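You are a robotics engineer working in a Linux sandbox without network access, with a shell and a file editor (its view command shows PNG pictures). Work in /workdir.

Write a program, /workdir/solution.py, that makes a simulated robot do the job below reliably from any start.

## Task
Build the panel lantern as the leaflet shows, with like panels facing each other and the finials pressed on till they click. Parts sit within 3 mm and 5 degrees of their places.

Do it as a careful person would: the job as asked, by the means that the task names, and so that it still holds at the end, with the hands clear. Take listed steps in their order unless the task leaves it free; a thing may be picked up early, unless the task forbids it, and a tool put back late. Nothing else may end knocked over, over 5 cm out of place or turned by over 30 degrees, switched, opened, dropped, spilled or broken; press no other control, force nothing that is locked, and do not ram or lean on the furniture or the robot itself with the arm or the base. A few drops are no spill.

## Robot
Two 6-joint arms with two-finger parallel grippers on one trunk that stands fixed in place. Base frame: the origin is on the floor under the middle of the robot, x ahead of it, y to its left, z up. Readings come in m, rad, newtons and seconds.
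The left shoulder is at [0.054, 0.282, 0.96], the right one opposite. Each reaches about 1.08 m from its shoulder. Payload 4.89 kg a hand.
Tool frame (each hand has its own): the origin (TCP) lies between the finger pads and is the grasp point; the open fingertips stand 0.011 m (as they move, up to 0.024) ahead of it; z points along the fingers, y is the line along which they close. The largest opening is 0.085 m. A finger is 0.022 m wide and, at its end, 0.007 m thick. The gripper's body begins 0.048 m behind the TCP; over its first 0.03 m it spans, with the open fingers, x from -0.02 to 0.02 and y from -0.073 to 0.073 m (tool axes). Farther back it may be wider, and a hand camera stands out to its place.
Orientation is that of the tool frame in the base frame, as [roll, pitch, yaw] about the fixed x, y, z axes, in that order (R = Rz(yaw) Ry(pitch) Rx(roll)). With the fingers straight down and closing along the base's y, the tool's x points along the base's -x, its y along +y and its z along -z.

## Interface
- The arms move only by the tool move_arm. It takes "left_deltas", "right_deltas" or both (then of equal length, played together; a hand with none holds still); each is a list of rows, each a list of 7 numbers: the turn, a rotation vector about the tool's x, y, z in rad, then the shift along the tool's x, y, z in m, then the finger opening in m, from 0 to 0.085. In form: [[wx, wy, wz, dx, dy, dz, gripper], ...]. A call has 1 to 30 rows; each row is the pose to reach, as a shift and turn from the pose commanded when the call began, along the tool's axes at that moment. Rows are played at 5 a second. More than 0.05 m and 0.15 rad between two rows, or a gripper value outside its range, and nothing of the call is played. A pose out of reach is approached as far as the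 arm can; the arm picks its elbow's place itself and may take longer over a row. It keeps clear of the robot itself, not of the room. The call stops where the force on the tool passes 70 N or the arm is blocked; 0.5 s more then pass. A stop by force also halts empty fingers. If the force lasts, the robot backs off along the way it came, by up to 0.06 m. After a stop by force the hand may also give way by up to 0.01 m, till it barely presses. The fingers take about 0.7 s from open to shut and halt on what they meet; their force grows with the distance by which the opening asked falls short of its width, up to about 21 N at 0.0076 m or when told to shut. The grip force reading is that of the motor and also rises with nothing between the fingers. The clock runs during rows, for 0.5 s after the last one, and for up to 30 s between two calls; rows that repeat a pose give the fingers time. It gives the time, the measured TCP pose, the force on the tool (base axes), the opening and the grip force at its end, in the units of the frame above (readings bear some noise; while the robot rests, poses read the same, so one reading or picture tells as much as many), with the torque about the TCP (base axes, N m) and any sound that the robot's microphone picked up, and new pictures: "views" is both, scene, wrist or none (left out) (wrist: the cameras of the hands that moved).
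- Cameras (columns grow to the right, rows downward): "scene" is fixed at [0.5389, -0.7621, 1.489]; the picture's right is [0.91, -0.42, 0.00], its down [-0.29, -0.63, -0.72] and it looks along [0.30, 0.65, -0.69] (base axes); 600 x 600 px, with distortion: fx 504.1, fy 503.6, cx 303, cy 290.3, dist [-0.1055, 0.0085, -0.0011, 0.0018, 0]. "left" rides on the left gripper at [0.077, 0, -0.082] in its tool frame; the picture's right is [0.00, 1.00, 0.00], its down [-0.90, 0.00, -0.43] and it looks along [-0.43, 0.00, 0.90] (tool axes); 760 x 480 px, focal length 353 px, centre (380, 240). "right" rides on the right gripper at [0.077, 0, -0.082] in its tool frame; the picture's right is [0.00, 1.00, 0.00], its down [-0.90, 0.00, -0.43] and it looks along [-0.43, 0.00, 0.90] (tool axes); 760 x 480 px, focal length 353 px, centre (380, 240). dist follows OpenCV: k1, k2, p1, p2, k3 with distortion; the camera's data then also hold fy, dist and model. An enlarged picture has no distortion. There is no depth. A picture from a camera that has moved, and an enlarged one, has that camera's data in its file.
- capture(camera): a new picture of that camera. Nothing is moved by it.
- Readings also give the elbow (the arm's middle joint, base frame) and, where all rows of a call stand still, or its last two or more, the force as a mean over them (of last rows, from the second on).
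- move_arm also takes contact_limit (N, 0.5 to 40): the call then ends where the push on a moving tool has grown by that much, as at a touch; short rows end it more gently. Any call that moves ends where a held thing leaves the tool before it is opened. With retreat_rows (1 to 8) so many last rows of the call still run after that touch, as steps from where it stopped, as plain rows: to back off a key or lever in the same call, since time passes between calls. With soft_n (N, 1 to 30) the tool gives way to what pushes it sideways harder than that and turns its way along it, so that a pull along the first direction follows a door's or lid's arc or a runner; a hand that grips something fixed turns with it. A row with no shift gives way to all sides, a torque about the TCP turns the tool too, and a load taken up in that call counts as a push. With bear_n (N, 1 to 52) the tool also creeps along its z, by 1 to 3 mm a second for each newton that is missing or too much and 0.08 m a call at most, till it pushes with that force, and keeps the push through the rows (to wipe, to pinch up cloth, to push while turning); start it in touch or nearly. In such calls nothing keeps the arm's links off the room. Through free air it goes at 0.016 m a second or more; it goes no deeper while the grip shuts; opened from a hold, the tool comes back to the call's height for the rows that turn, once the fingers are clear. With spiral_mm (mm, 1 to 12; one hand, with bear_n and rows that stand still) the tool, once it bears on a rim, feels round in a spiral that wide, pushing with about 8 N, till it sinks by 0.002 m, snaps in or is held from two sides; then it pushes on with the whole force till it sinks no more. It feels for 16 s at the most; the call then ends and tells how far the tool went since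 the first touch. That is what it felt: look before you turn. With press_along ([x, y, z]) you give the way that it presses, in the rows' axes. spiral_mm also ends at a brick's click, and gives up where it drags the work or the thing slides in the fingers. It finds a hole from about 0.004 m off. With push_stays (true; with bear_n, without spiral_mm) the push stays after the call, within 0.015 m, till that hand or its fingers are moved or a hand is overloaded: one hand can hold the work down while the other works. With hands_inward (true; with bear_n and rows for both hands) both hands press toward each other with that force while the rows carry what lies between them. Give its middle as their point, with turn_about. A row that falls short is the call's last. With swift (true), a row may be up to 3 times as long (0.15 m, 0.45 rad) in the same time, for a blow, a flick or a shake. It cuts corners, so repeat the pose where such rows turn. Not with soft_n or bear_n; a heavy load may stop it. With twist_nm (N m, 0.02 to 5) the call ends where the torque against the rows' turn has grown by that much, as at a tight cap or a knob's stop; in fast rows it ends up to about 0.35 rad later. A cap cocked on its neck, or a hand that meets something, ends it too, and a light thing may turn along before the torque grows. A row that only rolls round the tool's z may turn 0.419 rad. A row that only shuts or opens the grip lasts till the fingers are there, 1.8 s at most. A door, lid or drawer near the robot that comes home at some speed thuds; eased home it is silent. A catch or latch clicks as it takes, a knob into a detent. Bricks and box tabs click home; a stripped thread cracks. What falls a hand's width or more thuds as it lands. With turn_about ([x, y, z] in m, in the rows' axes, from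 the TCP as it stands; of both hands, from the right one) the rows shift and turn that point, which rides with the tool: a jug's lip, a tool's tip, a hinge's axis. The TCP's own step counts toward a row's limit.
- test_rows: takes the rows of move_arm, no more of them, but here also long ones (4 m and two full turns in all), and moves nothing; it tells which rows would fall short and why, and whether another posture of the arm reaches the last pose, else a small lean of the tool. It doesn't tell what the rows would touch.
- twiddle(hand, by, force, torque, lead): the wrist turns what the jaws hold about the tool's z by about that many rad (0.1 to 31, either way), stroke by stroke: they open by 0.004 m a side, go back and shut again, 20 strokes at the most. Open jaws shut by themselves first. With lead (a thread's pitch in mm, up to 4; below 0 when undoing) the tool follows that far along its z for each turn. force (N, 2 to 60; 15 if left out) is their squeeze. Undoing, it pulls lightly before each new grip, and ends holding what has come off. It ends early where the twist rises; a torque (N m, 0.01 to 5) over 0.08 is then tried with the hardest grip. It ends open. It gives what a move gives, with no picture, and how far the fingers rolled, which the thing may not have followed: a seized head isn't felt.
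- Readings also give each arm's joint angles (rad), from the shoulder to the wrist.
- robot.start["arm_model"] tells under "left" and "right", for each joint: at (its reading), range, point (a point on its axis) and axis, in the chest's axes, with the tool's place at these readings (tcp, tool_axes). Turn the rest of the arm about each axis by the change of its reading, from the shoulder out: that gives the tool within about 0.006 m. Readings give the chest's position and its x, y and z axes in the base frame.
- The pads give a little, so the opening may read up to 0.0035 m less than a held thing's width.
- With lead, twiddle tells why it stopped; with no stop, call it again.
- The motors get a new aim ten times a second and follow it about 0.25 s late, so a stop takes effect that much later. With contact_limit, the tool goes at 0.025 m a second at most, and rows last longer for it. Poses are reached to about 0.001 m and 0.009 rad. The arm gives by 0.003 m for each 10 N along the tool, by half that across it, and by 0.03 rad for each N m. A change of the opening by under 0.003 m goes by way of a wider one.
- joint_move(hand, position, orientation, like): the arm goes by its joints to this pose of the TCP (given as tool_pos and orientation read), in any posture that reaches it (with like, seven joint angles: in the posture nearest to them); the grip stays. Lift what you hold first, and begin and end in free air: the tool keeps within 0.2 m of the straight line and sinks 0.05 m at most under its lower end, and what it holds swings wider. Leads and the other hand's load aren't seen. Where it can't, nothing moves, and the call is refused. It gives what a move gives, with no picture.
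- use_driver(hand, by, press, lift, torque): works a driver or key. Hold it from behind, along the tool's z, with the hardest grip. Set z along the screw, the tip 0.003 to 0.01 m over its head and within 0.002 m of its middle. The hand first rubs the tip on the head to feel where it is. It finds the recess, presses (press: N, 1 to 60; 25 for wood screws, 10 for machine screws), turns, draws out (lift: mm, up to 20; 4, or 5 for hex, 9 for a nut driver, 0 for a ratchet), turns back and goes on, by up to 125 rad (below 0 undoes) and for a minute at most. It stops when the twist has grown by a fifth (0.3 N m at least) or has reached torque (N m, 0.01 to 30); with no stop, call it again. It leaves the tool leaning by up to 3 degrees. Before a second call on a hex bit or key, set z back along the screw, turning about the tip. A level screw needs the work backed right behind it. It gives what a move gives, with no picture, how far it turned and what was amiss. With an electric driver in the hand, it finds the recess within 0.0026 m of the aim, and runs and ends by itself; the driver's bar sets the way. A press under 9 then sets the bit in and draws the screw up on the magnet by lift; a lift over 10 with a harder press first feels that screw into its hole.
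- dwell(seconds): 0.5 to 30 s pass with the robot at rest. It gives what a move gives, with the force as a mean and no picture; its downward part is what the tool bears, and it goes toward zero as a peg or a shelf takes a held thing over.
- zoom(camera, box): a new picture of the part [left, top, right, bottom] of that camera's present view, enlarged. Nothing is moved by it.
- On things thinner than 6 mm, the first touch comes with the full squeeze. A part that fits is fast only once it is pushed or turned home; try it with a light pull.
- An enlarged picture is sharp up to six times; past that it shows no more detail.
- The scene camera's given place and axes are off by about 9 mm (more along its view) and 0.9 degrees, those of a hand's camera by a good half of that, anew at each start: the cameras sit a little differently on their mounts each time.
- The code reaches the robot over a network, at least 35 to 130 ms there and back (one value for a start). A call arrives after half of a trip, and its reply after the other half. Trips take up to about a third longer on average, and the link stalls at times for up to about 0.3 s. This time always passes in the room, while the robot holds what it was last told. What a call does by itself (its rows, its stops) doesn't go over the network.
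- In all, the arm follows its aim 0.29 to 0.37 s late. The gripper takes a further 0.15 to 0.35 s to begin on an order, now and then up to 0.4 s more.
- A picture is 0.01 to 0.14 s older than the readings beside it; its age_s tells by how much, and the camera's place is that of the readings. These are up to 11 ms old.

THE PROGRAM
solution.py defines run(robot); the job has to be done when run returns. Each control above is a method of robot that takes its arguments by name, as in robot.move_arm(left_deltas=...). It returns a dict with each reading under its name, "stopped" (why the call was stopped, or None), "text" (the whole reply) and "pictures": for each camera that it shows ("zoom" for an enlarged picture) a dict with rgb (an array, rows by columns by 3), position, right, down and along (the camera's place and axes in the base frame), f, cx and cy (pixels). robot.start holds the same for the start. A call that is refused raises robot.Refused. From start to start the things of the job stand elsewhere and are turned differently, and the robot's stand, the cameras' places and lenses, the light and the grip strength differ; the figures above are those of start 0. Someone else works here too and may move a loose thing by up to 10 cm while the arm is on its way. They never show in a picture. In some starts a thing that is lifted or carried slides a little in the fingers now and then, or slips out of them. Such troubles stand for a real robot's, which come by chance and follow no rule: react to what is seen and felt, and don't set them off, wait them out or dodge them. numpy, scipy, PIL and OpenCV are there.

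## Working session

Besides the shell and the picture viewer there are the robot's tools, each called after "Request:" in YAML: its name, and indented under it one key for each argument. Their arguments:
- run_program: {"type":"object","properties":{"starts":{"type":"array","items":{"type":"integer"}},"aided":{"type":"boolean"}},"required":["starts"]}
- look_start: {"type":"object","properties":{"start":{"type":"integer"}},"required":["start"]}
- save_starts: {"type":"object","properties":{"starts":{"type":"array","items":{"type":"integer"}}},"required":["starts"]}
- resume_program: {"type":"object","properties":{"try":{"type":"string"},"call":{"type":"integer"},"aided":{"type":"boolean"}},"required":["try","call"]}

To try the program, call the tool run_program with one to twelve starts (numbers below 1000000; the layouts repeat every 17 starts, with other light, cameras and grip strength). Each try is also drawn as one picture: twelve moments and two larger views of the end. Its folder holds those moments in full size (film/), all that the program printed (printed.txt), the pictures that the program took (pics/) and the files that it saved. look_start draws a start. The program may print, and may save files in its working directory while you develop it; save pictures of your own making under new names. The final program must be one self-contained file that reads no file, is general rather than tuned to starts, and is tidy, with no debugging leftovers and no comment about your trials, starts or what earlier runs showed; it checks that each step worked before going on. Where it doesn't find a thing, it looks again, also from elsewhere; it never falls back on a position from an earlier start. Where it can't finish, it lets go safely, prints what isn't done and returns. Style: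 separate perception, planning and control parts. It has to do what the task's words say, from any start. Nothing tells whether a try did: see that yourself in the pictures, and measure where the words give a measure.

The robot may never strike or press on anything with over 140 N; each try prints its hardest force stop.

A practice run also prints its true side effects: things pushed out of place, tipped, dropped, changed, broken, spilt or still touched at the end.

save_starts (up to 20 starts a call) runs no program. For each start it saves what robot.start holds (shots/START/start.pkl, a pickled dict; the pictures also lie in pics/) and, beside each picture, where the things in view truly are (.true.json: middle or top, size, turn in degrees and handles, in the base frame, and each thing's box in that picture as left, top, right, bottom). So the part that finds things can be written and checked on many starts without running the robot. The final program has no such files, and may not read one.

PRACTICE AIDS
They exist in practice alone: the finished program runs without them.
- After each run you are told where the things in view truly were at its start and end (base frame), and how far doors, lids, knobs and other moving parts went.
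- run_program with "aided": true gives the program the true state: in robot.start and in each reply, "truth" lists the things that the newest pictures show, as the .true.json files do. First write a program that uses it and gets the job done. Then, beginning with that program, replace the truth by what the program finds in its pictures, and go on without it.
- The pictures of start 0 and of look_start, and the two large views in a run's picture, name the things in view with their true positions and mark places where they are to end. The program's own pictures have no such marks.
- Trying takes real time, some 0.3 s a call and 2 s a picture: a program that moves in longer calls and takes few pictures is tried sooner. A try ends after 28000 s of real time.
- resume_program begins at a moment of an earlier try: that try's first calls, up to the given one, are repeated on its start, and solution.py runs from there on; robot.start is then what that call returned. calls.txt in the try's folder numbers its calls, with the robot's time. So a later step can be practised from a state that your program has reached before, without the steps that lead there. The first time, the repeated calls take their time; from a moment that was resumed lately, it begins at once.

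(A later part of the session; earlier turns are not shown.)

```bash
cd /workdir/work; cat src/f2_hands.py src/e2_paths.py
```

```text
# ======================================================================================
# Control: both arms in the scene
# ======================================================================================

ARM_MARGIN = 0.015  # extra room that is kept between the arms
ENTRY_FORCE, DRAG_FORCE, SEATING_FORCE, CLICK_FORCES = 2, 3, 5, (3, 6, 12)  # newtons
MEASURES, PLUNGES = 5, 7  # how often a load is measured at its place, and tried after each time


class Hands:
    """Moving about, looking, taking and setting down."""

    def __init__(self, robot, scene):
        self.scene = scene
        self.arms = {side: Arm(robot, side) for side in SIDES}

    def other(self, arm):
        return next(other for other in self.arms.values() if other is not arm)

    def nearer(self, point):
        return self.arms['left' if point[1] > 0 else 'right']

    def look(self, arm, points=None):
        return arm.look(points, join(arm.bulk(), self.other(arm).bulk()))

    def both_views(self, points):
        return [self.look(arm, points) for arm in self.arms.values()]

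    def route(self, arm, goal, beyond=()):
        """A way to the goal, if there is one and the other arm leaves it and the poses beyond it free."""
        other = grown(self.other(arm).bulk(), ARM_MARGIN)
        if clearance(arm_boxes(arm.side, np.array([goal, *beyond]), arm.hand, arm.load_boxes), other).min() < 0.005:
            return None
        obstacles = join(self.scene.obstacles(arm.load), other)
        return plan_route(arm.side, arm.aim, goal, arm.hand, arm.load_boxes, obstacles)

    def park(self, arm):
        """Takes an arm out of the way. Returns whether it has moved there."""
        route = distance_between(arm.pose, HOMES[arm.side]) > 0.02 and self.route(arm, HOMES[arm.side])
        return bool(route) and arm.swing_through(route)

    def travel(self, arm, goal, beyond=(), opening=None):
        """Takes the arm to the goal; the other one makes room if need be. Returns whether it got there."""
        if opening is not None and opening < arm.opening:
            arm.set_fingers(opening)
        route = self.route(arm, goal, beyond)
        if not route and not self.other(arm).load and self.park(self.other(arm)):
            route = self.route(arm, goal, beyond)
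        if not (route and arm.swing_through(route)):
            return False
        arm.set_fingers(arm.opening if opening is None else opening)
        return True

    def face(self, arm, points, distance, earlier=(), subject=None, ahead=(), steepness=0.35):
        """Takes the arm to a place with a good view of the points, across the earlier lines of sight and
        clear of the poses that the other arm has ahead of it. Returns whether it found one."""
        other = self.other(arm)
        obstacles = join(self.scene.obstacles(), grown(other.bulk(*ahead), ARM_MARGIN))
        blockers = join(self.scene.things(subject), other.bulk())
        poses = plan_views(arm.side, arm.aim, points, distance, earlier, obstacles, blockers, steepness)
        return any(self.travel(arm, pose, opening=WIDE_OPEN) for pose in poses[:5])

    def views_of(self, points, distance, count, subject=None, steepness=0.6, enlarged=True):
        """Views of the points from so many sides."""
        middle, views = points.mean(0), []
        for _ in range(count):
            earlier = [unit(middle - view.eye) for view in views]
            for arm in (self.nearer(middle), self.other(self.nearer(middle))):
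                if self.face(arm, points, distance, earlier, subject, steepness=steepness):
                    views.append(self.look(arm, points if enlarged else None))
                    break
        return views

    def pick(self, transfer):
        """Takes the part and lifts it free."""
        arm, part = self.arms[transfer.side], transfer.part
        beyond = [transfer.pick, transfer.lifted]
        if not self.travel(arm, withdrawn(transfer.pick), beyond, transfer.how.opening):
            raise Mishap(f'there is no way to the {part.shape.name}')
        found = refit(part, [self.look(arm, part.points)], self.scene, (0.0007, 0.0007, 0.0003), 0.5)
        if found.refuted:
            raise Mishap(f'the {part.shape.name} is not where it was')
        goal, near = transfer.pick, withdrawn(transfer.pick, 0.6)
        arrived = arm.play([*between(arm.aim, near, 0.005), *between(near, goal, 0.004)], contact_limit=4)
        if not arrived and distance_between(arm.pose, goal) > 0.003:
            raise Mishap(f'the hand met something on its way to the {part.shape.name}')
        arm.grasp(part, transfer.grip, goal, 0.005 + 0.02 * abs(transfer.pitch[1, 2]))
        if not arm.move(moved(arm.aim, transfer.lift * UP), 0.004, contact_limit=10):
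            raise Mishap(f'the {part.shape.name} does not come free')

    def drag(self, side, touch, by):
        """Presses the shut fingertips on a part and draws it along. Returns whether the hand got there."""
        arm = self.arms[side]
        if not self.travel(arm, withdrawn(touch), [touch, moved(touch, by)], 0.0):
            return False
        if arm.move(moved(touch, 0.005 * UP), 0.005, contact_limit=ENTRY_FORCE):
            arm.move(moved(touch, -0.008 * UP), 0.001, contact_limit=ENTRY_FORCE)
            arm.move(moved(arm.aim, by), 0.005, bear_n=DRAG_FORCE, press_along=(-arm.aim[2, :3]).tolist())
        arm.move(withdrawn(arm.aim), 0.008)
        return True

    def measure(self, arm, place):
        """Finds the load in the fingers, and what it is to be set on, in the same two pictures. Returns the
        fits of the latter. The load may have slid downward, as the hand is now or as it was at the grasp."""
        part = arm.load
        views = self.both_views(np.vstack([part.points, place.points]))
        supports = refit_supports(place.supports, views, self.scene)
        now, then = (arm.pose[:3, :3] @ unit(pose[2, :3] * [-1, 0, -1]) for pose in (arm.pose, arm.grasped_at))
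        ways = [now, then] if angle_between(now, then) > 20 else [now]
        slides = [length * way for way in ways for length in (0.002, 0.01, 0.018, 0.026)]
        if refit(part, views, self.scene, (0.0013, 0.0005, 0.0013), (0.7, 1.5, 1), arm.pose, 0.35, slides).score < 0.45:
            refit(part, views, self.scene, (0.003, 0.001, 0.003), (1.5, 5, 1.5), arm.pose, 0.45, slides)
        arm.grip = np.linalg.solve(part.pose, arm.pose)
        return supports

    def insert(self, transfer):
        """Carries the load to its place and feels it in, until it is as deep as it has to be."""
        arm, place, part = self.arms[transfer.side], transfer.place, transfer.part
        helper, tools = self.other(arm), transfer.track @ arm.grip
        ahead = [*tools, withdrawn(tools[-1])]
        if not self.travel(arm, tools[0], ahead):
            raise Mishap(f'there is no way to the place of the {part.shape.name}')
        points = np.vstack([place.points, *[part.middle] * 4])
        sights = [UP, part.pose[:3, 0]] if part.shape in PANELS else [unit(points.mean(0) - arm.eye)]
        for _ in range(MEASURES):
            self.face(helper, points, 0.22, sights, part, ahead)
            sights.append(unit(points.mean(0) - helper.eye))
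            supports = self.measure(arm, place)
            if part.shape is not FINIAL and any(found.refuted for found in supports[1:]):
                raise Mishap('a post is not where it was')
            if not transfer.adapt(arm.grip):
                raise Mishap(f'the {part.shape.name} has slid so that its place is out of reach')
            track = transfer.track
            for pose in track[:2]:
                arm.move(pose @ arm.grip)
            if self.feel_in(arm, track) and self.in_grooves(arm, transfer) and self.send_home(arm, transfer):
                return
            arm.rise(track)
        raise Mishap(f'the {part.shape.name} does not go in')

    def feel_in(self, arm, track):
        """Lowers the load lightly, at one point after another round the mouth, until it engages.
        Gives up at once where it meets something too high up: then it is not where it was measured."""
        search = Search()
        for _ in range(PLUNGES):
            _, _, mouth, engaged, _ = moved(track, search.offset)
            arm.lower(ENTRY_FORCE, (moved(mouth, 0.003 * UP), 0.003), (moved(mouth, -0.003 * UP), 0.001))
            tried = (arm.load.pose - mouth)[:3, 3] + search.offset
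            if tried[2] > 0.004:
                break
            if tried[2] < -0.0012 and arm.lower(ENTRY_FORCE + 1, (engaged, 0.0015)) < 0.0015:
                return True
            search.rule_out(tried)
            arm.rise([moved(mouth, max(0.003, tried[2] + 0.003) * UP), mouth, engaged])
        return False

    def in_grooves(self, arm, transfer):
        """Checks on an engaged panel: one that has missed a groove pushes its posts apart."""
        place = transfer.place
        if not (place.shape in PANELS and place.posts):
            return True
        span, upright = np.linalg.norm(np.subtract(*place.tops)), [post.pose for post in place.posts]
        for post in place.posts:
            post.pose = place.leaning(transfer.style[1], place.home) @ post.pose
        self.measure(arm, place)
        spread = np.linalg.norm(np.subtract(*place.tops)) - span
        for post, pose in zip(place.posts, upright):
            post.pose = pose
        return spread < 0.002

    def send_home(self, arm, transfer):
        """Takes an engaged load down the rest of its way. Returns whether it got there."""
        place, part = transfer.place, arm.load
        *_, engaged, end = transfer.track
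        end = moved(end, (part.pose - engaged)[:3, 3] * [1, 1, 0] * (part.shape not in PANELS))
        if transfer.style[0]:
            return arm.lower(SEATING_FORCE, (end, 0.004)) < 0.004
        if (part.pose - end)[2, 3] > 0.008 and arm.lower(SEATING_FORCE, (moved(end, 0.004 * UP), 0.004)) > 0.004:
            return False
        if part.shape is FINIAL and place.posts:
            for force in CLICK_FORCES:
                if not arm.clicked:
                    arm.lower(force, (moved(end, -0.001 * (1 + force) * UP), 0.001))
            return arm.clicked
        arm.lower(ENTRY_FORCE + 1, (moved(end, -0.004 * UP), 0.001))
        return (part.pose - end)[2, 3] < max(0.004, 0.07 * place.depth)

    def put_down(self, transfer, places):
        """Sets the load down in the first of the places that the present grip allows, and returns that.
        Failing this, it lowers the load until it rests on something."""
        arm, part = self.arms[transfer.side], transfer.part
        obstacles, held = self.scene.obstacles(part), [replace(transfer, grip=arm.grip)]
        options = (option for place in places for option in plan_transfers(held, place, obstacles))
        for option in itertools.islice(options, 2):
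            with contextlib.suppress(Mishap):
                if arm.load:
                    self.insert(option)
                    return option.place
        if arm.load:
            arm.lower(ENTRY_FORCE, (moved(part.pose, -0.25 * UP), 0.004))
        return None


# ======================================================================================
# Planning: ways through the air, and places to look from
# ======================================================================================

HOMES = {side: shift(0.46, 0.45 * sign, 1.12) @ FINGERS_DOWN for side, sign in SIDES.items()}
TRAVEL_MARGIN = 0.018
EXITS = ((0.04, 0), (0.08, 0.015), (0.13, 0.01), (0.13, 0.05), (0.2, 0.08), (0.06, 0.08), (0.16, 0.2))
DETOURS = ((0.15, 0.05), (0.25, 0.1), (0.3, 0.25))


def distance_between(a, b):
    """A length for the way between poses, in which turns count as they do for the hand's body."""
    cosine = (np.sum(a[..., :3, :3] * b[..., :3, :3], axis=(-1, -2)) - 1) / 2
    return np.linalg.norm((a - b)[..., :3, 3], axis=-1) + 0.15 * np.arccos(np.clip(cosine, -1, 1))


def swing(side, start, goal, shares):
    """The tool poses at these shares of an even move of the joints."""
    first, last = joints_for(side, np.array([start, goal]))[0]
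    return posture(side, first + np.outer(shares, last - first))[0]


def swing_rows(side, start, goal):
    """The poses of a move of the joints that starts and ends gently and keeps the limits of a row."""
    for count in itertools.count(2):
        speeds = np.minimum(3, np.minimum(np.arange(count) + 1, count - np.arange(count)))
        poses = swing(side, start, goal, np.r_[0, np.cumsum(speeds) / speeds.sum()])
        steps = np.linalg.norm(difference(poses[:-1], poses[1:]).reshape(-1, 2, 3), axis=2)
        if (steps.max(0) < (0.046, 0.14)).all():
            return [*poses[1:-1], goal]


def raised(side, pose, steps):
    """Those poses in reach that lie above this one and toward the shoulder, by pairs of lengths."""
    back = unit((SHOULDER_POINT * [1, SIDES[side], 1] - pose[:3, 3]) * [1, 1, 0])
    vias = [moved(pose, up * UP + far * back) for up, far in steps]
    return [via for via in vias if joints_for(side, via)[1] > LEAST_REACH]


def plan_route(side, start, goal, hand, load, obstacles):
    """The poses through which the arm swings to the goal, or None."""
    ends = np.array([start, goal])
    end_gaps = clearance(arm_boxes(side, ends, hand, load), obstacles)

    def passable(a, b):
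        poses = swing(side, a, b, np.linspace(0, 1, 2 + int(distance_between(a, b) / 0.015)))
        allowed = np.minimum(end_gaps, 0.8 * end_gaps) - 0.0015 + 0.1 * distance_between(ends, poses[:, None])
        gaps = clearance(arm_boxes(side, poses, hand, load), obstacles, TRAVEL_MARGIN)
        return (gaps >= np.minimum(allowed.min(1), TRAVEL_MARGIN)).all()

    def exits(pose):
        vias = raised(side, pose, EXITS) + raised(side, pose @ shift(z=-0.1), [(0, 0)])
        return [pose] + [via for via in vias if passable(pose, via)]

    def stops(*poses):
        return [pose for pose in poses if pose is not start and pose is not goal] + [goal]

    if joints_for(side, goal)[1] < LEAST_REACH / 2:
        return None
    if passable(start, goal):
        return [goal]
    outs, intos = exits(start), exits(goal)
    pairs = sorted(itertools.product(outs, intos), key=lambda pair: distance_between(
        np.array([start, *pair]), np.array([*pair, goal])).sum())
    for out, into in pairs:
        if passable(out, into):
            return stops(out, into)
    for middle in swing(side, start, goal, [0.5, 0.3, 0.7]):
        for via in raised(side, middle, DETOURS):
            out = next((pose for pose in outs if passable(pose, via)), None)
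            into = None if out is None else next((pose for pose in intos if passable(via, pose)), None)
            if into is not None:
                return stops(out, via, into)
    return None


def has_route(transfer, obstacles):
    hand, load = whole_hand(transfer.how.width), carried(transfer.part.shape.boxes, np.linalg.inv(transfer.grip))
    return bool(plan_route(transfer.side, transfer.lifted, transfer.track[0] @ transfer.grip, hand, load, obstacles))


SIGHT = CAMERA_MOUNT[:3, :3] @ unit(np.array([0, -0.13, 1]))  # a line of sight that the fingers leave free
LOOK_TURNS = np.array([turn(UP, heading) @ turn(EY, -tilt) @ FINGERS_DOWN @ turn(UP, roll)
                       for heading in range(-120, 121, 20) for tilt in (-15, 5, 22, 40, 55, 70)
                       for roll in (0, -50, 50, -95, 95, -140, 140)])


def plan_views(side, now, points, distance, earlier, obstacles, blockers, steepness):
    """Tool poses from which the camera sees the points, the best first. They are about that far off,
    at least that steep, and across the earlier lines of sight."""
    hand = whole_hand(WIDE_OPEN)
    ranges = np.repeat([distance, 1.35 * distance], len(LOOK_TURNS))
    turns = np.tile(LOOK_TURNS, (2, 1, 1))
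    sights = turns[:, :3, :3] @ SIGHT
    eyes = points.mean(0) - ranges[:, None] * sights
    poses = moved(turns, eyes - turns[:, :3, :3] @ CAMERA_MOUNT[:3, 3])
    joints, slack = joints_for(side, poses)
    costs = reach_cost(slack - 0.01) / 2 + ranges / distance + 0.1 * abs(joints - joints_for(side, now)[0]).sum(1)
    costs[-sights[:, 2] < steepness] = np.inf
    for sight in earlier:
        costs += 2.5 * (sights @ sight) ** 4
    best = np.argsort(costs)[:min(250, np.isfinite(costs).sum())]
    best = best[clearance(arm_boxes(side, poses[best], hand), obstacles, 0.022) > 0.02]
    for k in best:
        local = apply(np.linalg.inv(poses[k] @ CAMERA_MOUNT), points)
        outside = (abs(local[:, :2]) > local[:, 2:] * (1.0, 0.64)).any(1)
        costs[k] += 4 * np.mean(outside | hidden(eyes[k], points, join(blockers, carried(hand, poses[k]))))
    return poses[best[np.argsort(costs[best])]]


class Search:
    """Chooses where to try a part next, from where it has been tried in vain."""

    def __init__(self, spread=0.001, play=0.0006):
        self.play = play
        self.places = np.random.default_rng(0).standard_t(4, (400, 3)) * [spread, spread, 0]
        self.weights = np.ones(len(self.places))
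        self.offset = np.zeros(3)

    def rule_out(self, offset):
        self.weights *= 1 - 0.9 * np.exp(-np.sum((self.places - offset)[:, :2] ** 2, 1) / self.play ** 2 / 2)
        nearness = np.exp(-np.sum((self.places - self.places[:, None]) ** 2, 2) / self.play ** 2 / 2)
        self.offset = self.places[np.argmax(nearness @ self.weights)]
```

```bash
cd /workdir/runs; for r in $(ls -d 02[0-9]_* 03*_*); do s=$(stat -c %y $r/solution.py | cut -c12-19); e=$(stat -c %y $r/printed.txt | cut -c12-19); f=$(ls -l --time-style=full-iso $r | grep ' pics' | awk '{print substr($7,1,8)}'); echo $r $s $e calls=$(wc -l < $r/calls.txt) pics=$(ls $r/pics | grep -c png); done
```

```text
020_start0 19:22:13 19:43:21 calls=445 pics=140
020_start12 19:22:12 19:50:24 calls=566 pics=172
020_start13 19:22:12 19:32:19 calls=212 pics=61
020_start8 19:22:13 19:35:28 calls=297 pics=76
021_start17 20:05:09 20:28:47 calls=398 pics=114
021_start18 20:05:12 20:30:49 calls=442 pics=133
021_start21 20:06:33 20:30:33 calls=424 pics=121
021_start22 20:06:35 20:28:52 calls=388 pics=120
021_start24 20:05:56 20:29:51 calls=392 pics=117
021_start25 20:05:50 20:32:25 calls=488 pics=148
021_start28 20:05:09 20:21:26 calls=300 pics=74
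021_start31 20:05:12 20:20:25 calls=254 pics=78
021_start32 20:05:53 20:30:36 calls=421 pics=124
021_start33 20:05:57 20:28:51 calls=393 pics=117
022_start22 21:04:07 21:17:29 calls=413 pics=12
023_start1 21:29:41 21:29:45 calls=1 pics=3
023_start2 21:29:41 21:29:46 calls=1 pics=3
023_start3 21:29:39 21:29:45 calls=1 pics=3
023_start5 21:29:40 21:29:45 calls=1 pics=3
024_start1 21:30:17 21:48:40 calls=428 pics=147
026_start3 22:23:58 22:31:15 calls=130 pics=49
027_start5 23:03:06 23:18:52 calls=243 pics=63
028_start34 23:23:42 23:39:27 calls=268 pics=81
029_start34 23:40:37 00:11:27 calls=410 pics=119
030_start45 00:24:24 00:55:19 calls=388 pics=114
030_start51 00:24:25 00:57:25 calls=409 pics=115
031_start35 01:05:29 01:49:30 calls=583 pics=277
031_start36 01:05:31 02:01:29 calls=751 pics=357
031_start37 01:05:31 01:32:35 calls=353 pics=121
031_start38 01:05:31 02:16:47 calls=1003 pics=464
032_start201 02:26:18 03:07:40 calls=664 pics=196
032_start202 02:26:19 02:54:49 calls=439 pics=133
```

```bash
cd /workdir/work; cat src/f1_arm.py src/d3_fallen.py src/c2_scene.py; cat dev.py; cat x_inj.py
```

```text
# ======================================================================================
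# Control: one arm
# ======================================================================================

class Mishap(Exception):
    """Something did not go as planned."""


class Arm:
    """An arm with its gripper and camera. Poses are given in the frame that both arms share."""

    def __init__(self, robot, side):
        self.robot, self.side, self.camera = robot, side, Camera()
        self.opening = WIDE_OPEN
        self.load = self.grip = None  # the part in the fingers, and the tool's pose in the part's frame
        self.grasped_at = None  # the tool's pose when it took the load
        self.clicked = False  # whether a catch was heard to take, and not to give way since
        self.note(robot.start)
        self.commanded = self.reading  # rows count from this pose, which no reading tells exactly
        self.plain_picture = robot.start['pictures'][side]

    def call(self, control, **arguments):
        try:
            return control(**arguments)
        except self.robot.Refused as refusal:
            raise Mishap(f'the robot refused: {refusal}') from refusal

    def note(self, reply):
        position, angles, force, self.width = (
            reply[f'{self.side}_{name}'] for name in ('tool_pos', 'orientation', 'wrist_force', 'gripper_width'))
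        self.reading = frame(position, Rotation.from_euler('xyz', angles).as_matrix())
        self.force = np.linalg.norm(force)
        for sound in re.findall(r'snap|click|pop', ' '.join(re.findall(r'heard.*', reply['text']))):
            self.clicked = sound != 'pop'

    @property
    def pose(self):
        return self.camera.offset @ self.reading

    @property
    def aim(self):
        return self.camera.offset @ self.commanded

    @property
    def eye(self):
        return (self.pose @ CAMERA_MOUNT)[:3, 3]

    @property
    def hand(self):
        return whole_hand(np.clip(self.width, 0, WIDE_OPEN))

    @property
    def load_boxes(self):
        return carried(self.load.shape.boxes, np.linalg.inv(self.grip)) if self.load else join()

    def bulk(self, *poses):
        """The arm's boxes where it is, and at these poses."""
        return join(*arm_boxes(self.side, np.array([self.pose, *poses]), self.hand))

    def play(self, poses, **options):
        """Runs through the poses, a row each. Returns whether the robot went all the way."""
        path = np.linalg.solve(self.camera.offset, np.array([self.aim, *poses, poses[-1]]))
        length, stopped = distance_between(path[:-1], path[1:]).sum(), None
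        while len(path) > 1 and not stopped:
            steps = difference(path[0], path[1:31])
            count = 1 + np.cumprod(np.linalg.norm(np.diff(steps[:, 3:], axis=0), axis=1) < 0.148).sum()
            rows = np.c_[steps[:, 3:], steps[:, :3], np.full(len(steps), self.opening)][:count]
            reply = self.call(self.robot.move_arm, **{f'{self.side}_deltas': rows.tolist()}, views='none', **options)
            self.note(reply)
            self.commanded, stopped = path[count], reply['stopped']
            if stopped:
                way = np.array([pose for a, b in zip(path, path[1:count + 1]) for pose in (a, *between(a, b, 0.0002))])
                self.commanded = way[np.argmin(distance_between(way, self.reading))]
            path = path[count:]
        self.follow_reading(length, 'measured one' in (stopped or '') or 'bear_n' in options)
        self.follow_load()
        return not stopped

    def follow_reading(self, length, anew):
        """After a free move the reading scatters about the commanded pose, and so tells a little of it."""
        miss = np.clip(difference(self.commanded, self.reading), -0.003, 0.003)
        if anew or (self.force < 2 and distance_between(self.commanded, self.reading) > 0.011):
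            self.commanded = self.reading
        elif self.force < 2 and length > 0.002:
            self.commanded = self.commanded @ displacement(miss * np.repeat([0.4, 0.25 * (length > 0.1)], 3))

    def follow_load(self):
        part = self.load
        if part:
            part.pose = self.pose @ np.linalg.inv(self.grip)
            if self.width < 0.5 * HANDLING[part.shape].width:
                self.load = None
                raise Mishap(f'the {part.shape.name} slipped out of the fingers')

    def move(self, goal, step=0.02, **options):
        return self.play(between(self.aim, goal, step), **options)

    def swing_through(self, route):
        """Returns whether the arm got there. One that is held up goes back the way it came."""
        stops = [self.aim, *route]
        poses = [self.aim, *(pose for a, b in zip(stops, stops[1:]) for pose in (*swing_rows(self.side, a, b), b))]
        if self.play(poses[1:-1]) and distance_between(self.pose, route[-1]) < 0.02:
            return True
        way_back = poses[max(np.argmin(distance_between(np.array(poses), self.pose)) - 1, 0)::-1]
        self.play(between(self.aim, way_back[0], 0.02) + way_back[1:])
        return False

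    def set_fingers(self, opening):
        if opening != self.opening:
            self.opening = opening
            self.play([self.aim])

    def grasp(self, part, grip, planned, spare):
        """Shuts the fingers. They centre the part; in their own plane the hand's miss stays in the grip."""
        self.set_fingers(0.0)
        width = HANDLING[part.shape].width
        if not max(width - 0.005, 0.5 * width) < self.width < width + spare:
            raise Mishap(f'the fingers closed to {1000 * self.width:.0f} mm on the {part.shape.name}')
        self.load, self.grasped_at, self.clicked = part, self.pose, False
        self.grip = grip @ displacement(difference(planned, self.pose) * [1, 0, 1, 0, 1, 0])

    def let_go(self, opening):
        """Opens the fingers and draws the hand back."""
        self.load = None
        self.set_fingers(opening)
        self.move(withdrawn(self.aim), 0.008)

    def lower(self, force, *legs):
        """Takes the load along the legs, each a pose and the length of the steps to it, until it meets
        so much force. Returns its height over the last pose."""
        poses = [self.aim]
        for pose, step in legs:
            poses += between(poses[-1], pose @ self.grip, step)
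        self.play(poses[1:], contact_limit=force)
        return (self.load.pose - legs[-1][0])[2, 3]

    def rise(self, track):
        """Raises the load along its track, to the first pose of that."""
        above = [pose for pose in track[:0:-1] if pose[2, 3] > self.load.pose[2, 3] + 0.002]
        stops = [self.aim, *(pose @ self.grip for pose in (*above, track[0]))]
        self.play([pose for a, b in zip(stops, stops[1:]) for pose in between(a, b, 0.006)])

    def look(self, points, robot_boxes):
        """A view that is enlarged round the points; all that the camera sees if there are none."""
        plain = self.plain_picture
        size = np.array(plain['rgb'].shape[1::-1])
        low, share = np.zeros(2), 1.0
        if points is not None:
            local = apply(np.linalg.inv(self.pose @ CAMERA_MOUNT @ self.camera.error), points)
            pixels = (plain['cx'], plain['cy']) + plain['f'] * local[:, :2] / np.maximum(local[:, 2:], 0.01)
            pixels = np.clip(pixels, 0, size)
            share = np.clip(((np.ptp(pixels, axis=0) + 50) / size).max(), 0.2, 1)
            low = np.clip((pixels.min(0) + pixels.max(0) - share * size) / 2, 0, (1 - share) * size)
        reply = self.call(self.robot.zoom, camera=self.side, box=[round(v) for v in (*low, *(low + share * size))])
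        return View(reply['pictures']['zoom'], self.camera, robot_boxes)


# ======================================================================================
# Perception: finding a part that has fallen and may lie any way
# ======================================================================================

# Turns about a part's middle after which it may look much the same.
LOOKALIKES = {POST: (turn(UP, 45), turn(EX, 180), turn(EX, 180) @ turn(UP, 45)), CROWN: (),
              BLUE_PANEL: (turn(EY, 90),), RED_PANEL: (turn(EY, 90),),
              **{shape: (turn(EX, 90), turn(EY, 90), turn(EX, 180)) for shape in BULK}}


def skin(shape, count, rng):
    """Points spread over a shape's surface, counted from its middle, and the normals there."""
    half = shape.boxes[:, 4]
    areas = (half.prod(1, keepdims=True) / half).ravel()
    which, axis = np.divmod(rng.choice(len(areas), count, p=areas / areas.sum()), 3)
    boxes, local, each = shape.boxes[which], rng.uniform(-1, 1, (count, 3)), np.arange(count)
    local[each, axis] = np.sign(local[each, axis])
    points = boxes[:, 3] + np.einsum('ni,nij->nj', local * boxes[:, 4], boxes[:, :3])
    return points - shape.height / 2 * UP, local[each, axis, None] * boxes[each, axis]


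def evidence(shape, view, scene):
    """Maps of the pixels that speak for such a part being there, of those that speak against it, and of
    how far from the camera it could be seen."""
    alike = [part.boxes for part in scene.parts if part.shape.hue == shape.hue]
    match = likeness(cv2.GaussianBlur(view.rgb, (0, 0), 1) * view.camera.gain, shape.hue)
    return match * (1 - view.covered(join(*alike))), 1 - match, view.ranges(scene.things())


def hunt(shape, near, spread, views, scene):
    """The part within about `spread` of a point that rests on something and covers most of its material
    in the views, and its vote. Trial poses are bred against ever sharper pictures."""
    rng = np.random.default_rng(0)
    maps = [evidence(shape, view, scene) for view in views]
    solid = join(scene.things(), carried(ROOM[:2], scene.site))
    size, lowered = np.ptp(corners(shape.boxes), axis=0).max(), shift(z=-shape.height / 2)
    poses = frame(near + spread * rng.normal(size=(15000, 3)) * [1, 1, 0.7], Rotation.random(15000, rng).as_matrix())
    for progress in np.linspace(0, 1, 16):
        step = 0.25 * 0.05 ** progress
        points, normals = skin(shape, round(25 + 275 * progress), rng)
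        points = points @ poses[:, :3, :3].swapaxes(1, 2) + poses[:, None, :3, 3]
        normals = normals @ poses[:, :3, :3].swapaxes(1, 2)
        gaps = clearance(carried(shape.boxes, poses @ lowered), solid)
        votes = -0.25 * ramp(abs(gaps) - 0.3 * step * size, 0.002, 0.022)
        for view, (pro, contra, ranges) in zip(views, maps):
            usual = np.linalg.norm(view.eye - near)
            blur = 2 * round(0.5 * step * size * view.focal / usual) + 1
            balance = cv2.stackBlur(np.float32(pro - (0.3 + 0.5 * progress) * contra), (blur, blur))
            pixels, sights = np.float32(view.project(points)[0]), view.eye - points
            value, free = (cv2.remap(each, pixels, None, cv2.INTER_NEAREST) for each in (balance, ranges))
            distance = np.maximum(np.linalg.norm(sights, axis=2), 0.08)
            areas = np.maximum(np.sum(normals * sights, axis=2), 0) * usual ** 2 / distance ** 3
            votes += 4 * np.mean(value * areas * (distance < free + 0.002), axis=1) / len(views)
        best = poses[np.argsort(-votes)[:round(200 - 160 * progress)]]
        steps = step * rng.normal(size=(1200, 6)) * np.repeat([0.5 * size, 2.5], 3) * rng.uniform(0.3, 1, (1200, 1))
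        poses = np.concatenate([best, best[rng.integers(len(best), size=len(steps))] @ displacement(steps)])
    return Part(shape, best[0] @ lowered), votes.max()


def settle(part, views, scene):
    """The best fit of a part whose pose is known roughly, and which may be turned in a way that looks alike."""
    shape, known, raised = part.shape, scene.things(part), shift(z=part.shape.height / 2)
    fits = []
    for turned in (np.eye(4), *LOOKALIKES[shape]):
        found = Fit(part.pose @ raised @ turned @ np.linalg.inv(raised))
        for metres, degrees in ((0.005, 6), (0.002, 2)):
            found = fit(shape, found.pose, views, known, metres, degrees, found.pose @ raised)
        fits.append(found)
    best = max(fits, key=lambda found: found.score)
    return replace(best, pose=max(best.pose @ shape.turns, key=lambda pose: pose[2, 2]))


# ======================================================================================
# The scene: what is known to stand where
# ======================================================================================

@dataclass(eq=False)
class Part:
    shape: Shape
    pose: np.ndarray
    astray: bool = False  # whether it has fallen, and lies by chance

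    @property
    def boxes(self):
        return carried(self.shape.boxes, self.pose)

    @property
    def middle(self):
        return apply(self.pose, UP * self.shape.height / 2)

    @property
    def points(self):
        """The corners of a box round the part, and its middle."""
        own = corners(self.shape.boxes)
        return np.vstack([apply(self.pose, corners(block(*zip(own.min(0), own.max(0))))), self.middle])


class Scene:
    def __init__(self):
        self.site, self.base = None, Part(BASE, None)  # the board's frame; the base starts out in it
        self.parts = []
        self.built = {}  # (shape, number of its place) -> part
        self.unexplored = block((0.55, 1.5), (-1, 1), (0.5, 0.96))  # space to keep out of till it is seen

    def lay_out(self, site, panels=(RED_PANEL,) * 4):
        """Puts the board at this site, with the base and the full racks on it."""
        self.site = self.base.pose = site
        plan = [(HOLDERS, np.eye(4)), *zip(panels, PANEL_RESTS), *((SLOT, rest) for rest in PANEL_RESTS),
                *((POST, rest) for rest in POST_RESTS)]
        self.parts = [self.base, *(Part(shape, site @ rest) for shape, rest in plan)]

    def loose(self, shape):
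        return [part for part in self.parts if part.shape is shape and part not in self.built.values()]

    def things(self, *without):
        return join(*(part.boxes for part in self.parts if part not in without))

    def obstacles(self, *without):
        room = join() if self.site is None else carried(ROOM, self.site)
        return join(room, self.unexplored, self.things(*without))

    def floor(self, x, y):
        """The points on the board or the table at these places of the board's plan."""
        on_board = (x > BOARD_X[0]) & (x < BOARD_X[1]) & (abs(y) < BOARD_Y[1])
        return apply(self.site, np.stack([x, y, np.where(on_board, BOARD_LEVEL, TABLE_LEVEL)], -1))


# ---- development wrapper (not part of the final program) ----
import pickle as _pk, time as _tm, traceback as _tb, os as _os, resource as _rs
np.set_printoptions(suppress=True,precision=1,linewidth=220)
_L=open('log.txt','w',buffering=1); _D={'views':[],'fits':[],'truth':[]}; _S={'t':0,'depth':0,'n':0,'job':None,'truth':[],'tag':''}
def _log(*a): print('%6.1f'%_S['t'],' '*_S['depth'],*a,file=_L)
def _rel(p):
    j=_S['job']; return (np.asarray(p)-(j.scene.site[:3,3] if j and j.scene.site is not None else 0))*1000
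class _Robot:
    def __init__(s,r): s.r=r; s.start=r.start; s.Refused=r.Refused
    def move_arm(s,**k):
        r=s.inject(k) or s.r.move_arm(**k); _S['t']=r['t']; _S['n']+=1; _S['last']=(k,r); return r
    def inject(s,k):
        side=next(n[:-7] for n in k if n.endswith('_deltas')); arm=_S['job'].hands.arms[side]; rows=k[side+'_deltas']
        if not arm.load or _S.get('drop') is None: return
        if 'contact_limit' in k and _S['drop']>0.12 or len(rows)<6: return
        n=len(rows)-2 if 'contact_limit' in k else int(len(rows)*(0.1+0.8*_S['drop'])); _S['drop']=None; w=min(arm.width+0.008,0.085)
        _log('INJECTED drop of',arm.load.shape.name,'row',n,'of',len(rows))
        rows=[r[:6]+[w if i>=n-1 else r[6]] for i,r in enumerate(rows[:n+2])]
        s.r.move_arm(**{side+'_deltas':rows},views='none')
        r=s.r.move_arm(**{side+'_deltas':[[0]*6+[w]]*3},views='none'); r[side+'_gripper_width']=0.0002; r['stopped']='the held thing left the tool; the commanded pose is now the measured one'; return r
    def zoom(s,**k):
        r=s.r.zoom(**k); _S['n']+=1; _S['truth']=r.get('truth') or []; _D['truth'].append(_S['truth']); return r
_play=Arm.play
def _p(self,poses,**o):
    try: return _play(self,poses,**o)
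    finally:
        k,r=_S['last']; d=difference(poses[-1],self.pose)
        _log('#%d'%_S['n'],self.side[0],'%d rows'%len(poses),_rel(self.pose[:3,3]),'e',(self.pose-poses[-1])[:3,3]*1000,'%.2f'%np.degrees(np.linalg.norm(d[3:])),'F',np.array(r[self.side+'_wrist_force']),'w%.1f'%(self.width*1000),'sl%.0f'%(1000*joints_for(self.side,self.pose)[1]),o or '',('load',_rel(self.load.pose[:3,3])) if self.load else '',(r['stopped'] or '').replace('the force on the tool changed by as much as was asked','touch')[:160],*[l for l in r['text'].split('\n') if not l.startswith(('left','right','chest','t:','stopped'))])
Arm.play=_p
_look=Arm.look
def _lk(self,points,rb):
    v=_look(self,points,rb); v.id=len(_D['views']); _os.makedirs('v',exist_ok=True); cv2.imwrite('v/%03d.png'%v.id,v.rgb[:,:,::-1],[cv2.IMWRITE_PNG_COMPRESSION,1])
    _D['views'].append(dict(side=self.side,given_pose=v.given_pose,focal=v.focal,centre=v.centre,robot_boxes=v.robot_boxes,tag=_S['tag'],t=_S['t']))
    _log('view',v.id,self.side[0],'f%.0f'%v.focal,'eye',_rel(v.eye)); return v
Arm.look=_lk
_fit=fit
def fit(shape,guess,views,obstacles,metres,degrees,pivot=None):
    f=_fit(shape,guess,views,obstacles,metres,degrees,pivot)
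    who=_tb.extract_stack(limit=3); who=who[-2].name if who[-2].name!='refit' else who[-3].name
    if who not in('calibrate','identify'):
        a,b=Part(shape,guess),Part(shape,f.pose); tr=_near(b)
        _log('fit',len(_D['fits']),shape.name,[v.id for v in views],'%.2f/%d'%(f.score,f.count),'mid',_rel(b.middle),'d0',(f.pose-guess)[:3,3]*1000,'dR',np.degrees(guess[:3,:3]@difference(guess,f.pose)[3:]),'tilt%.1f'%angle_between(f.pose[:3,2],UP),tr)
    _D['fits'].append(dict(shape=shape.name,guess=guess,views=[v.id for v in views],obstacles=obstacles.astype(np.float32),metres=metres,degrees=degrees,pivot=pivot,pose=f.pose,score=f.score,who=who,tag=_S['tag']))
    return f
def _near(b):
    T=[t for t in _S['truth'] if b.shape.name.split()[-1] in t['name']]
    if not T: return ''
    t=min(T,key=lambda t:np.linalg.norm(t['centre']-b.middle)); return 'TRUE-fit %s t%s'%((t['centre']-b.middle)*1000,t.get('tilt'))
def _desc(x):
    if isinstance(x,Part): return '%s@%s t%.0f'%(x.shape.name,_rel(x.middle).round(),angle_between(x.pose[:3,2],UP))
    if isinstance(x,Shape): return x.name
    if isinstance(x,Arm): return x.side
    if isinstance(x,Transfer): return '%s %s t%.0f%s c%.1f %s%s'%(_desc(x.part),x.side,angle_between(x.grip[:3,2],-UP),'^' if x.grip[2,0]>0.01 else '',x.cost,x.style,' SCOOP %.0f'%angle_between(x.pitch[:3,2],UP) if x.pitch[:3,3].any() else '')+(' to spot %s'%_rel(x.place.home[:3,3]).round() if type(x.place) is Spot else '')
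    if isinstance(x,Search): return str(x.offset*1000)
    if isinstance(x,Fit): return 'Fit %.2f %s'%(x.score,None if x.pose is None else _rel(x.pose[:3,3]))
    if isinstance(x,(bool,int,float,np.bool_)): return str(x)
    if isinstance(x,list) and x and isinstance(x[0],Part): return ', '.join(map(_desc,x))
    return ''
def _wrap(f,name):
    def g(*a,**k):
        if name=='install': _S['tag']='%s%d'%(a[1].name,a[2])
        _log('>',name,*filter(None,map(_desc,a))); _S['depth']+=1
        try: r=f(*a,**k)
        except Exception as e: _S['depth']-=1; _log('!',name,repr(e)); raise
        _S['depth']-=1
        if _desc(r): _log('<',name,_desc(r))
        return r
    return g
for _c,_ns in ((Job,'survey search track_down inspect sits carry_out set_aside drag_free clear_the_way install review_frame review_top'),(Hands,'drag park pick measure insert feel_in in_grooves send_home put_down')):
    for _n in _ns.split():
        if hasattr(_c,_n): setattr(_c,_n,_wrap(getattr(_c,_n),_n))
_ro=Search.rule_out
def _r(s,o): _log('ruled out',o*1000); _ro(s,o)
Search.rule_out=_r
identify=_wrap(identify,'identify'); find_parts=_wrap(find_parts,'find_parts')
_init=Job.__init__
def _ji(s,r): _S['job']=s; _init(s,r)
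Job.__init__=_ji
_SEED=0; _DROP={}; _RNG=np.random.default_rng(0)
_grasp=Arm.grasp
def _g(s,part,*a):
    _grasp(s,part,*a); n=part.shape.name.split()[-1]; p,left=_DROP.get(n,(0,0)); _S['drop']=None
    if left and _RNG.random()<p: _DROP[n]=(p,left-1); _S['drop']=_RNG.random()
Arm.grasp=_g
_hunt=hunt
def hunt(shape,near,spread,views,scene):
    p,v=_hunt(shape,near,spread,views,scene); _D.setdefault('hunts',[]).append(dict(shape=shape.name,near=near,spread=spread,views=[w.id for w in views],parts=[(q.shape.name,q.pose) for q in scene.parts],pose=p.pose,vote=v))
    _log('hunt',len(_D['hunts'])-1,_desc(p),[w.id for w in views],'vote %.2f'%v,_near(p)); return p,v
_run=run
def run(robot):
    global _RNG; _RNG=np.random.default_rng(int(1e5*abs(robot.start['left_tool_pos'][0]))+_SEED)
    try: _run(_Robot(robot))
    except Exception: _log(_tb.format_exc()); print(_tb.format_exc()[-300:])
    finally:
        j=_S['job']; _D['cams']={k:(a.camera.gain,a.camera.error,a.camera.offset) for k,a in j.hands.arms.items()}; _D['site']=j.scene.site
        _D['parts']=[(p.shape.name,p.pose) for p in j.scene.parts]
        _pk.dump(_D,open('dev.pkl','wb')); m='t %.0f s, cpu %.0f s, %d views, %d calls, %d MB'%(_S['t'],_tm.process_time(),len(_D['views']),_S['n'],_rs.getrusage(0).ru_maxrss/1024); _log(m); print(m)
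_DROP.update(panel=(0.5,2),post=(0.4,1),crown=(0.7,1))
```

```bash
cd /workdir/work; python3 t_pk.py 031_start37; cat src/b_parts.py | sed -n 1,214p
```

```text
blue panel [ 11.6 189.5  44.1] 0
left lift38 tcp [-32. 233. 105.] z [0.56, -0.26, -0.79] x [0.1, 1.0, -0.2] reach,fo,ho,ao,fs,hs,as [251.   4.   7.  27.  -4.  12.  27.]
left lift38 tcp [-32. 233. 105.] z [0.56, -0.26, -0.79] x [-0.1, -1.0, 0.2] reach,fo,ho,ao,fs,hs,as [251.   4.   7.  27.  -4.  12.  27.]
left lift38 tcp [-32. 237. 105.] z [0.5, -0.5, -0.71] x [-0.3, -0.9, 0.4] reach,fo,ho,ao,fs,hs,as [233.   4.   8.  27.  -4.  13.  27.]
left lift38 tcp [-32. 237. 105.] z [0.5, -0.5, -0.71] x [0.3, 0.9, -0.4] reach,fo,ho,ao,fs,hs,as [233.   4.   8.  27.  -4.  13.  27.]
right lift38 tcp [-32. 182. 105.] z [0.5, 0.5, -0.71] x [-0.3, 0.9, 0.4] reach,fo,ho,ao,fs,hs,as [50.  4.  1. 27. -4.  5. 27.]
right lift38 tcp [-31. 186. 105.] z [0.56, 0.26, -0.79] x [-0.2, 1.0, 0.2] reach,fo,ho,ao,fs,hs,as [24.  4.  5. 27. -4. 10. 27.]
right lift38 tcp [-31. 186. 105.] z [0.56, 0.26, -0.79] x [0.2, -1.0, -0.2] reach,fo,ho,ao,fs,hs,as [24.  4.  2. 27. -4.  2. 27.]
right lift38 tcp [-32. 167. 105.] z [0.5, 0.5, -0.71] x [-0.3, 0.9, 0.4] reach,fo,ho,ao,fs,hs,as [59.  4.  1. 27. -4.  5. 27.]
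left lift123 tcp [-38. 219. 102.] z [0.58, 0.0, -0.82] x [-0.0, 1.0, 0.0] reach,fo,ho,ao,fs,hs,as [231.  -2.   4.  27.  -4.   9.  27.]
left lift123 tcp [-38. 219. 102.] z [0.58, 0.0, -0.82] x [0.0, -1.0, -0.0] reach,fo,ho,ao,fs,hs,as [231.  -2.   4.  27.  -4.   9.  27.]
left lift123 tcp [-38. 189. 102.] z [0.58, 0.0, -0.82] x [-0.0, 1.0, 0.0] reach,fo,ho,ao,fs,hs,as [224.  -2.   4.  27.  -4.   9.  27.]
left lift123 tcp [-38. 189. 102.] z [0.58, 0.0, -0.82] x [0.0, -1.0, -0.0] reach,fo,ho,ao,fs,hs,as [224.  -2.   4.  27.  -4.   9.  27.]
right lift123 tcp [-38. 159. 102.] z [0.58, 0.0, -0.82] x [-0.0, 1.0, 0.0] reach,fo,ho,ao,fs,hs,as [-3. -2.  4. 27. -4.  9. 27.]
right lift123 tcp [-38. 159. 102.] z [0.58, 0.0, -0.82] x [0.0, -1.0, -0.0] reach,fo,ho,ao,fs,hs,as [-3. -2.  4. 27. -4.  9. 27.]
right lift123 tcp [-36. 159.  99.] z [0.58, 0.0, -0.82] x [-0.0, 1.0, 0.0] reach,fo,ho,ao,fs,hs,as [-4. -2.  1. 27. -6.  6. 27.]
right lift123 tcp [-36. 159.  99.] z [0.58, 0.0, -0.82] x [0.0, -1.0, -0.0] reach,fo,ho,ao,fs,hs,as [-4. -2.  1. 27. -6.  6. 27.]
# ======================================================================================
# The kit: shapes of the parts and the plan of the board
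# ======================================================================================

PLAIN, PALE, BROWN, DARK, WHITE, GOLD, BLUE, RED = range(8)  # materials; a plain edge may have any colour


class Shape:
    """A part's solid (boxes) and its edges. Its frame is in the middle of its underside, z up."""

    def __init__(self, name, hue, symmetry, spacing=0.003):
        self.name, self.hue, self.spacing = name, hue, spacing
        self.turns = np.array([turn(UP, 360 * k / symmetry) for k in range(symmetry)])
        self.boxes = join()
        self.creases = np.zeros((0, 14))  # point, tangent, two face normals, sharp, hue
        self.flanks = np.zeros((0, 5))  # radius, height, radial and axial normal, hue

    @property
    def height(self):
        return corners(self.boxes)[:, 2].max()

    def reversible(self):
        """Declares the part to be the same upside down."""
        self.turns = np.concatenate([self.turns, self.turns @ shift(z=self.height) @ turn(EX, 180)])
        return self

    def solid(self, *boxes):
        self.boxes = join(self.boxes, *boxes)
        return self

    def edge(self, points, tangents, normals_a, normals_b, hue, sharp=True):
        columns = np.broadcast_arrays(points, tangents, normals_a, normals_b)
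        self.creases = np.vstack([self.creases, np.hstack([*columns, np.tile([sharp, hue], (len(points), 1))])])
        return self

    def line(self, a, b, normal_a, normal_b, hue=PLAIN, spacing=None):
        a, b = np.array(a), np.array(b)
        count = max(2, round(np.linalg.norm(b - a) / (spacing or self.spacing)))
        return self.edge(a + np.outer((np.arange(count) + 0.75) / (count + 0.5), b - a), unit(b - a),
                         normal_a, normal_b, hue)

    def rim(self, half, height, facing, hue=PLAIN, centre=(0, 0), hole=False, spacing=None):
        """The four edges of a level rectangle whose face looks up (facing 1) or down (-1)."""
        middle, half = np.array([*centre, height]), np.r_[half * np.ones(2), 0]
        for out, along in ((EX, EY), (-EX, EY), (EY, EX), (-EY, EX)):
            self.line(middle + (out - along) * half, middle + (out + along) * half, facing * UP,
                      -out if hole else out, hue, spacing)
        return self

    def slab(self, half, low, high, hue=PLAIN, underside=True):
        hx, hy = half * np.ones(2)
        self.solid(block((-hx, hx), (-hy, hy), (low, high))).rim(half, high, 1, hue)
        if underside:
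            self.rim(half, low, -1, hue)
        for sx, sy in itertools.product((-1, 1), repeat=2):
            if high - low > 0.008:
                self.line((sx * hx, sy * hy, low), (sx * hx, sy * hy, high), sx * EX, sy * EY, hue)
        return self

    def circle(self, radius, height, below, above, hue, sharp=True, centre=(0, 0)):
        """A round edge between two faces, whose normals are given as (radial, axial)."""
        angles = np.linspace(0, 2 * np.pi, max(12, round(2 * np.pi * radius / min(self.spacing, 0.004))), False)
        out = np.c_[np.cos(angles), np.sin(angles), 0 * angles]
        return self.edge(radius * out + [*centre, height], np.cross(UP, out), below[0] * out + below[1] * UP,
                         above[0] * out + above[1] * UP, hue, sharp)

    def lathe(self, profile, hue):
        """A turned surface from (radius, height) points that run upward."""
        profile = np.array(profile)
        steps = np.diff(profile, axis=0)
        normals = unit(steps[:, ::-1] * [1, -1])
        for start, step, normal in zip(profile, steps, normals):
            count = max(1, round(np.linalg.norm(step) / self.spacing))
            if abs(normal[0]) > 0.2:
                points = start + np.outer((np.arange(count) + 0.5) / count, step)
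                self.flanks = np.vstack([self.flanks, np.c_[points, np.tile([*normal, hue], (count, 1))]])
        for (radius, height), below, above in zip(profile[1:], normals, normals[1:]):
            self.circle(radius, height, below, above, hue, sharp=below @ above < 0.5)
        return self

    def outline(self, eye):
        """The edge points that face the eye, each with the normal of its plane of sight (outward at
        the silhouette), its hue and whether it is on the silhouette."""
        points, tangents, a, b = (self.creases[:, k:k + 3] for k in (0, 3, 6, 9))
        sight = unit(eye - points)
        shows_a, shows_b = np.sum(a * sight, 1) > 0, np.sum(b * sight, 1) > 0
        outer = shows_a != shows_b
        normals = np.cross(tangents, sight)
        keep = (outer | (shows_a & (self.creases[:, 12] > 0))) & (np.linalg.norm(normals, axis=1) > 0.2)
        normals = unit(normals) * np.sign(np.sum(normals * (a + b), 1) + 1e-12)[:, None]
        found = [np.c_[points, normals, self.creases[:, 13], outer][keep]]
        radius, height, radial, axial, hue = self.flanks.T
        cosine = (radial * radius - axial * (eye[2] - height)) / (radial * np.hypot(*eye[:2]) + 1e-9)
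        for side in (-1, 1):
            angle = np.arctan2(eye[1], eye[0]) + side * np.arccos(np.clip(cosine, -1, 1))
            c, s = np.cos(angle), np.sin(angle)
            found.append(np.c_[radius * c, radius * s, height, radial * c, radial * s, axial, hue,
                               np.ones_like(c)][abs(cosine) < 0.9])
        found = np.vstack(found)
        return found[:, :3], found[:, 3:6], found[:, 6].astype(int), found[:, 7] > 0


PITCH = 0.058  # from the lantern's axis to the posts, in x and in y
QUADRANTS = ((1, -1), (1, 1), (-1, -1), (-1, 1))
TENON, SHOULDER, POST_HEIGHT = 0.020, 0.140, 0.162  # heights on a post
PANEL_WIDTH, PANEL_HEIGHT, PANEL_THICKNESS = 0.105, 0.119, 0.0024
RING_HEIGHT, CROWN_HEIGHT, PLUG_HEIGHT, SLOT_DEPTH = 0.008, 0.010, 0.008, 0.022


def base_shape():
    """The base has its frame on its top face."""
    shape = Shape('base', DARK, 4, 0.006).rim(0.075, 0, 1)
    shape.solid(block((-0.075, 0.075), (-0.075, 0.075), (-0.026, 0)), drum(0.0225, 0, RING_HEIGHT))
    for quadrant in QUADRANTS:
        shape.rim(0.0066, 0, 1, centre=np.multiply(quadrant, PITCH), hole=True, spacing=0.003)
    return shape


def crown_shape():
    shape = Shape('crown', DARK, 4, 0.006)
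    for height, facing in ((0, -1), (CROWN_HEIGHT, 1)):
        shape.rim(0.075, height, facing).rim(0.0422, height, facing, hole=True)
        for quadrant in QUADRANTS:
            shape.circle(0.005, height, (-1, 0), (0, facing), PLAIN, centre=np.multiply(quadrant, PITCH))
    return shape.solid(*carried(block((-0.075, 0.075), (0.042, 0.075), (0, CROWN_HEIGHT)), shape.turns)).reversible()


def post_shape():
    shape = Shape('post', BROWN, 4, 0.005).slab(0.006, 0, TENON).slab(0.009, TENON, SHOULDER)
    for quarter, side in itertools.product(shape.turns, (-1, 1)):
        ends = apply(quarter, [(0.009, side * 0.0018, TENON), (0.009, side * 0.0018, SHOULDER)])
        shape.line(*ends, quarter[:3, 0], quarter[:3, 0], spacing=0.008)
    shape.spacing = 0.002
    shape.lathe([(0.004, SHOULDER), (0.004, 0.158), (0.00275, POST_HEIGHT), (0, POST_HEIGHT)], PLAIN)
    return shape.solid(drum(0.004, SHOULDER, POST_HEIGHT))


def panel_shape(name, hue):
    half = np.array([PANEL_WIDTH, PANEL_THICKNESS]) / 2
    return Shape(name, hue, 2, 0.005).slab(half, 0, PANEL_HEIGHT, hue).reversible()


def slot_shape():
    """The pair of strips between which a panel stands in the rack."""
    shape = Shape('slot', BROWN, 2, 0.004)
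    for middle in (-0.0057, 0.0057):
        shape.solid(box((0, middle, SLOT_DEPTH / 2), (0.09, 0.0074, SLOT_DEPTH)))
        shape.rim((0.045, 0.0037), SLOT_DEPTH, 1, centre=(0, middle))
    return shape


def candle_shape():
    """The candle's side takes the colour of what it stands on, so only its top counts as white."""
    shape = Shape('candle', WHITE, 24).lathe([(0, 0), (0.019, 0), (0.019, 0.0216)], PLAIN)
    shape.circle(0.019, 0.0216, (1, 0), (0, 1), WHITE)
    shape.spacing = 0.002
    shape.lathe([(0.003, 0.0245), (0.0049, 0.0294), (0.0008, 0.0425)], GOLD)
    return shape.solid(drum(0.019, 0, 0.0216), box((0, 0, 0.0323), (0.005, 0.005, 0.0214)))


def chimney_shape():
    shape = Shape('chimney', WHITE, 24, 0.004).lathe([(0, 0), (0.0254, 0), (0.0254, 0.0748), (0, 0.0748)], WHITE)
    shape.circle(0.023, 0.0748, (-1, 0), (0, 1), PLAIN).circle(0.023, 0, (0, -1), (-1, 0), PLAIN)
    return shape.solid(drum(0.0254, 0, 0.0748)).reversible()


def diffuser_shape():
    shape = Shape('diffuser', WHITE, 4, 0.004).slab(0.046, PLUG_HEIGHT, 0.0097, WHITE)
    shape.spacing = 0.002
    shape.lathe([(0.006, 0.016), (0.0089, 0.016), (0.0089, 0.027), (0, 0.027)], GOLD)
    return shape.solid(block((-0.041, 0.041), (-0.041, 0.041), (0, PLUG_HEIGHT)), drum(0.0089, 0.016, 0.027))


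def finial_shape():
    profile = [(0, 0), (0.01, 0), (0.01, 0.0167), (0.0062, 0.0224), (0.0025, 0.0248), (0, 0.0248)]
    shape = Shape('finial', GOLD, 24, 0.002).lathe(profile, GOLD)
    return shape.solid(drum(0.01, 0, 0.018), box((0, 0, 0.0214), (0.005, 0.005, 0.0068)))


def leaflet_shape():
    """The leaflet leans back from its lower edge, whose middle is its origin."""
    slope = turn(EY, 36)
    shape = Shape('leaflet', WHITE, 1, 0.008)
    face, top = -slope[:3, 0], 0.3 * slope[:3, 2]
    shape.line(-0.21 * EY, 0.21 * EY, face, -unit(face + slope[:3, 2]), WHITE)
    for side in (-EY, EY):
        shape.line(0.21 * side, 0.21 * side + top, face, unit(0.1 * side - face), WHITE)
    return shape.solid(carried(block((0, 0.004), (-0.21, 0.21), (0, 0.33)), slope),
                       block((0.06, 0.2), (-0.21, 0.21), (0, 0.08)))


BASE, CROWN, POST, SLOT, LEAFLET = base_shape(), crown_shape(), post_shape(), slot_shape(), leaflet_shape()
CANDLE, CHIMNEY, DIFFUSER, FINIAL = candle_shape(), chimney_shape(), diffuser_shape(), finial_shape()
BLUE_PANEL, RED_PANEL = panel_shape('blue panel', BLUE), panel_shape('red panel', RED)

# The board, in a frame on the middle of the base's top face.
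TABLE_LEVEL, BOARD_LEVEL = -0.038, -0.026
TABLE_X, TABLE_Y = (-0.26, 0.28), (-0.62, 0.58)
BOARD_X, BOARD_Y = (-0.195, 0.095), (-0.41, 0.41)
RACK_X = [-0.1495 + 0.065 * k for k in range(4)]
CROWN_REST = shift(-0.005, -0.2, -0.014)
POST_RESTS = [shift(x, 0.3, -0.024) for x in RACK_X]
PANEL_RESTS = [shift(x, 0.19, BOARD_LEVEL) @ turn(UP, 90) for x in RACK_X]
ROOM = join(  # the table, the board, and what may stand beyond the table's ends
    block((TABLE_X[0], 1), (-1.5, 1.5), (-0.3, TABLE_LEVEL)), block(BOARD_X, BOARD_Y, (TABLE_LEVEL, BOARD_LEVEL)),
    block((-1.2, 1), (0.75, 1.5), (-0.2, 1.2)), block((-1.2, 1), (-1.5, -0.78), (-0.2, 1.2)))
HOLDERS = Shape('holders', BROWN, 1).solid(
    block((-0.085, 0.085), (-0.02, 0.02), (BOARD_LEVEL, -0.016)),
    block((-0.02, 0.02), (-0.085, 0.085), (BOARD_LEVEL, -0.016)),
    block((-0.17, 0.066), (0.284, 0.316), (BOARD_LEVEL, -0.004)),
    *(block((-0.09, 0.08), (y - 0.005, y + 0.005), (BOARD_LEVEL, -0.012)) for y in (-0.236, -0.164)),
    *(box((-0.1505, y, -0.022), (0.006, 0.006, 0.008)) for y in (-0.28, -0.22, -0.16, -0.1)))
```

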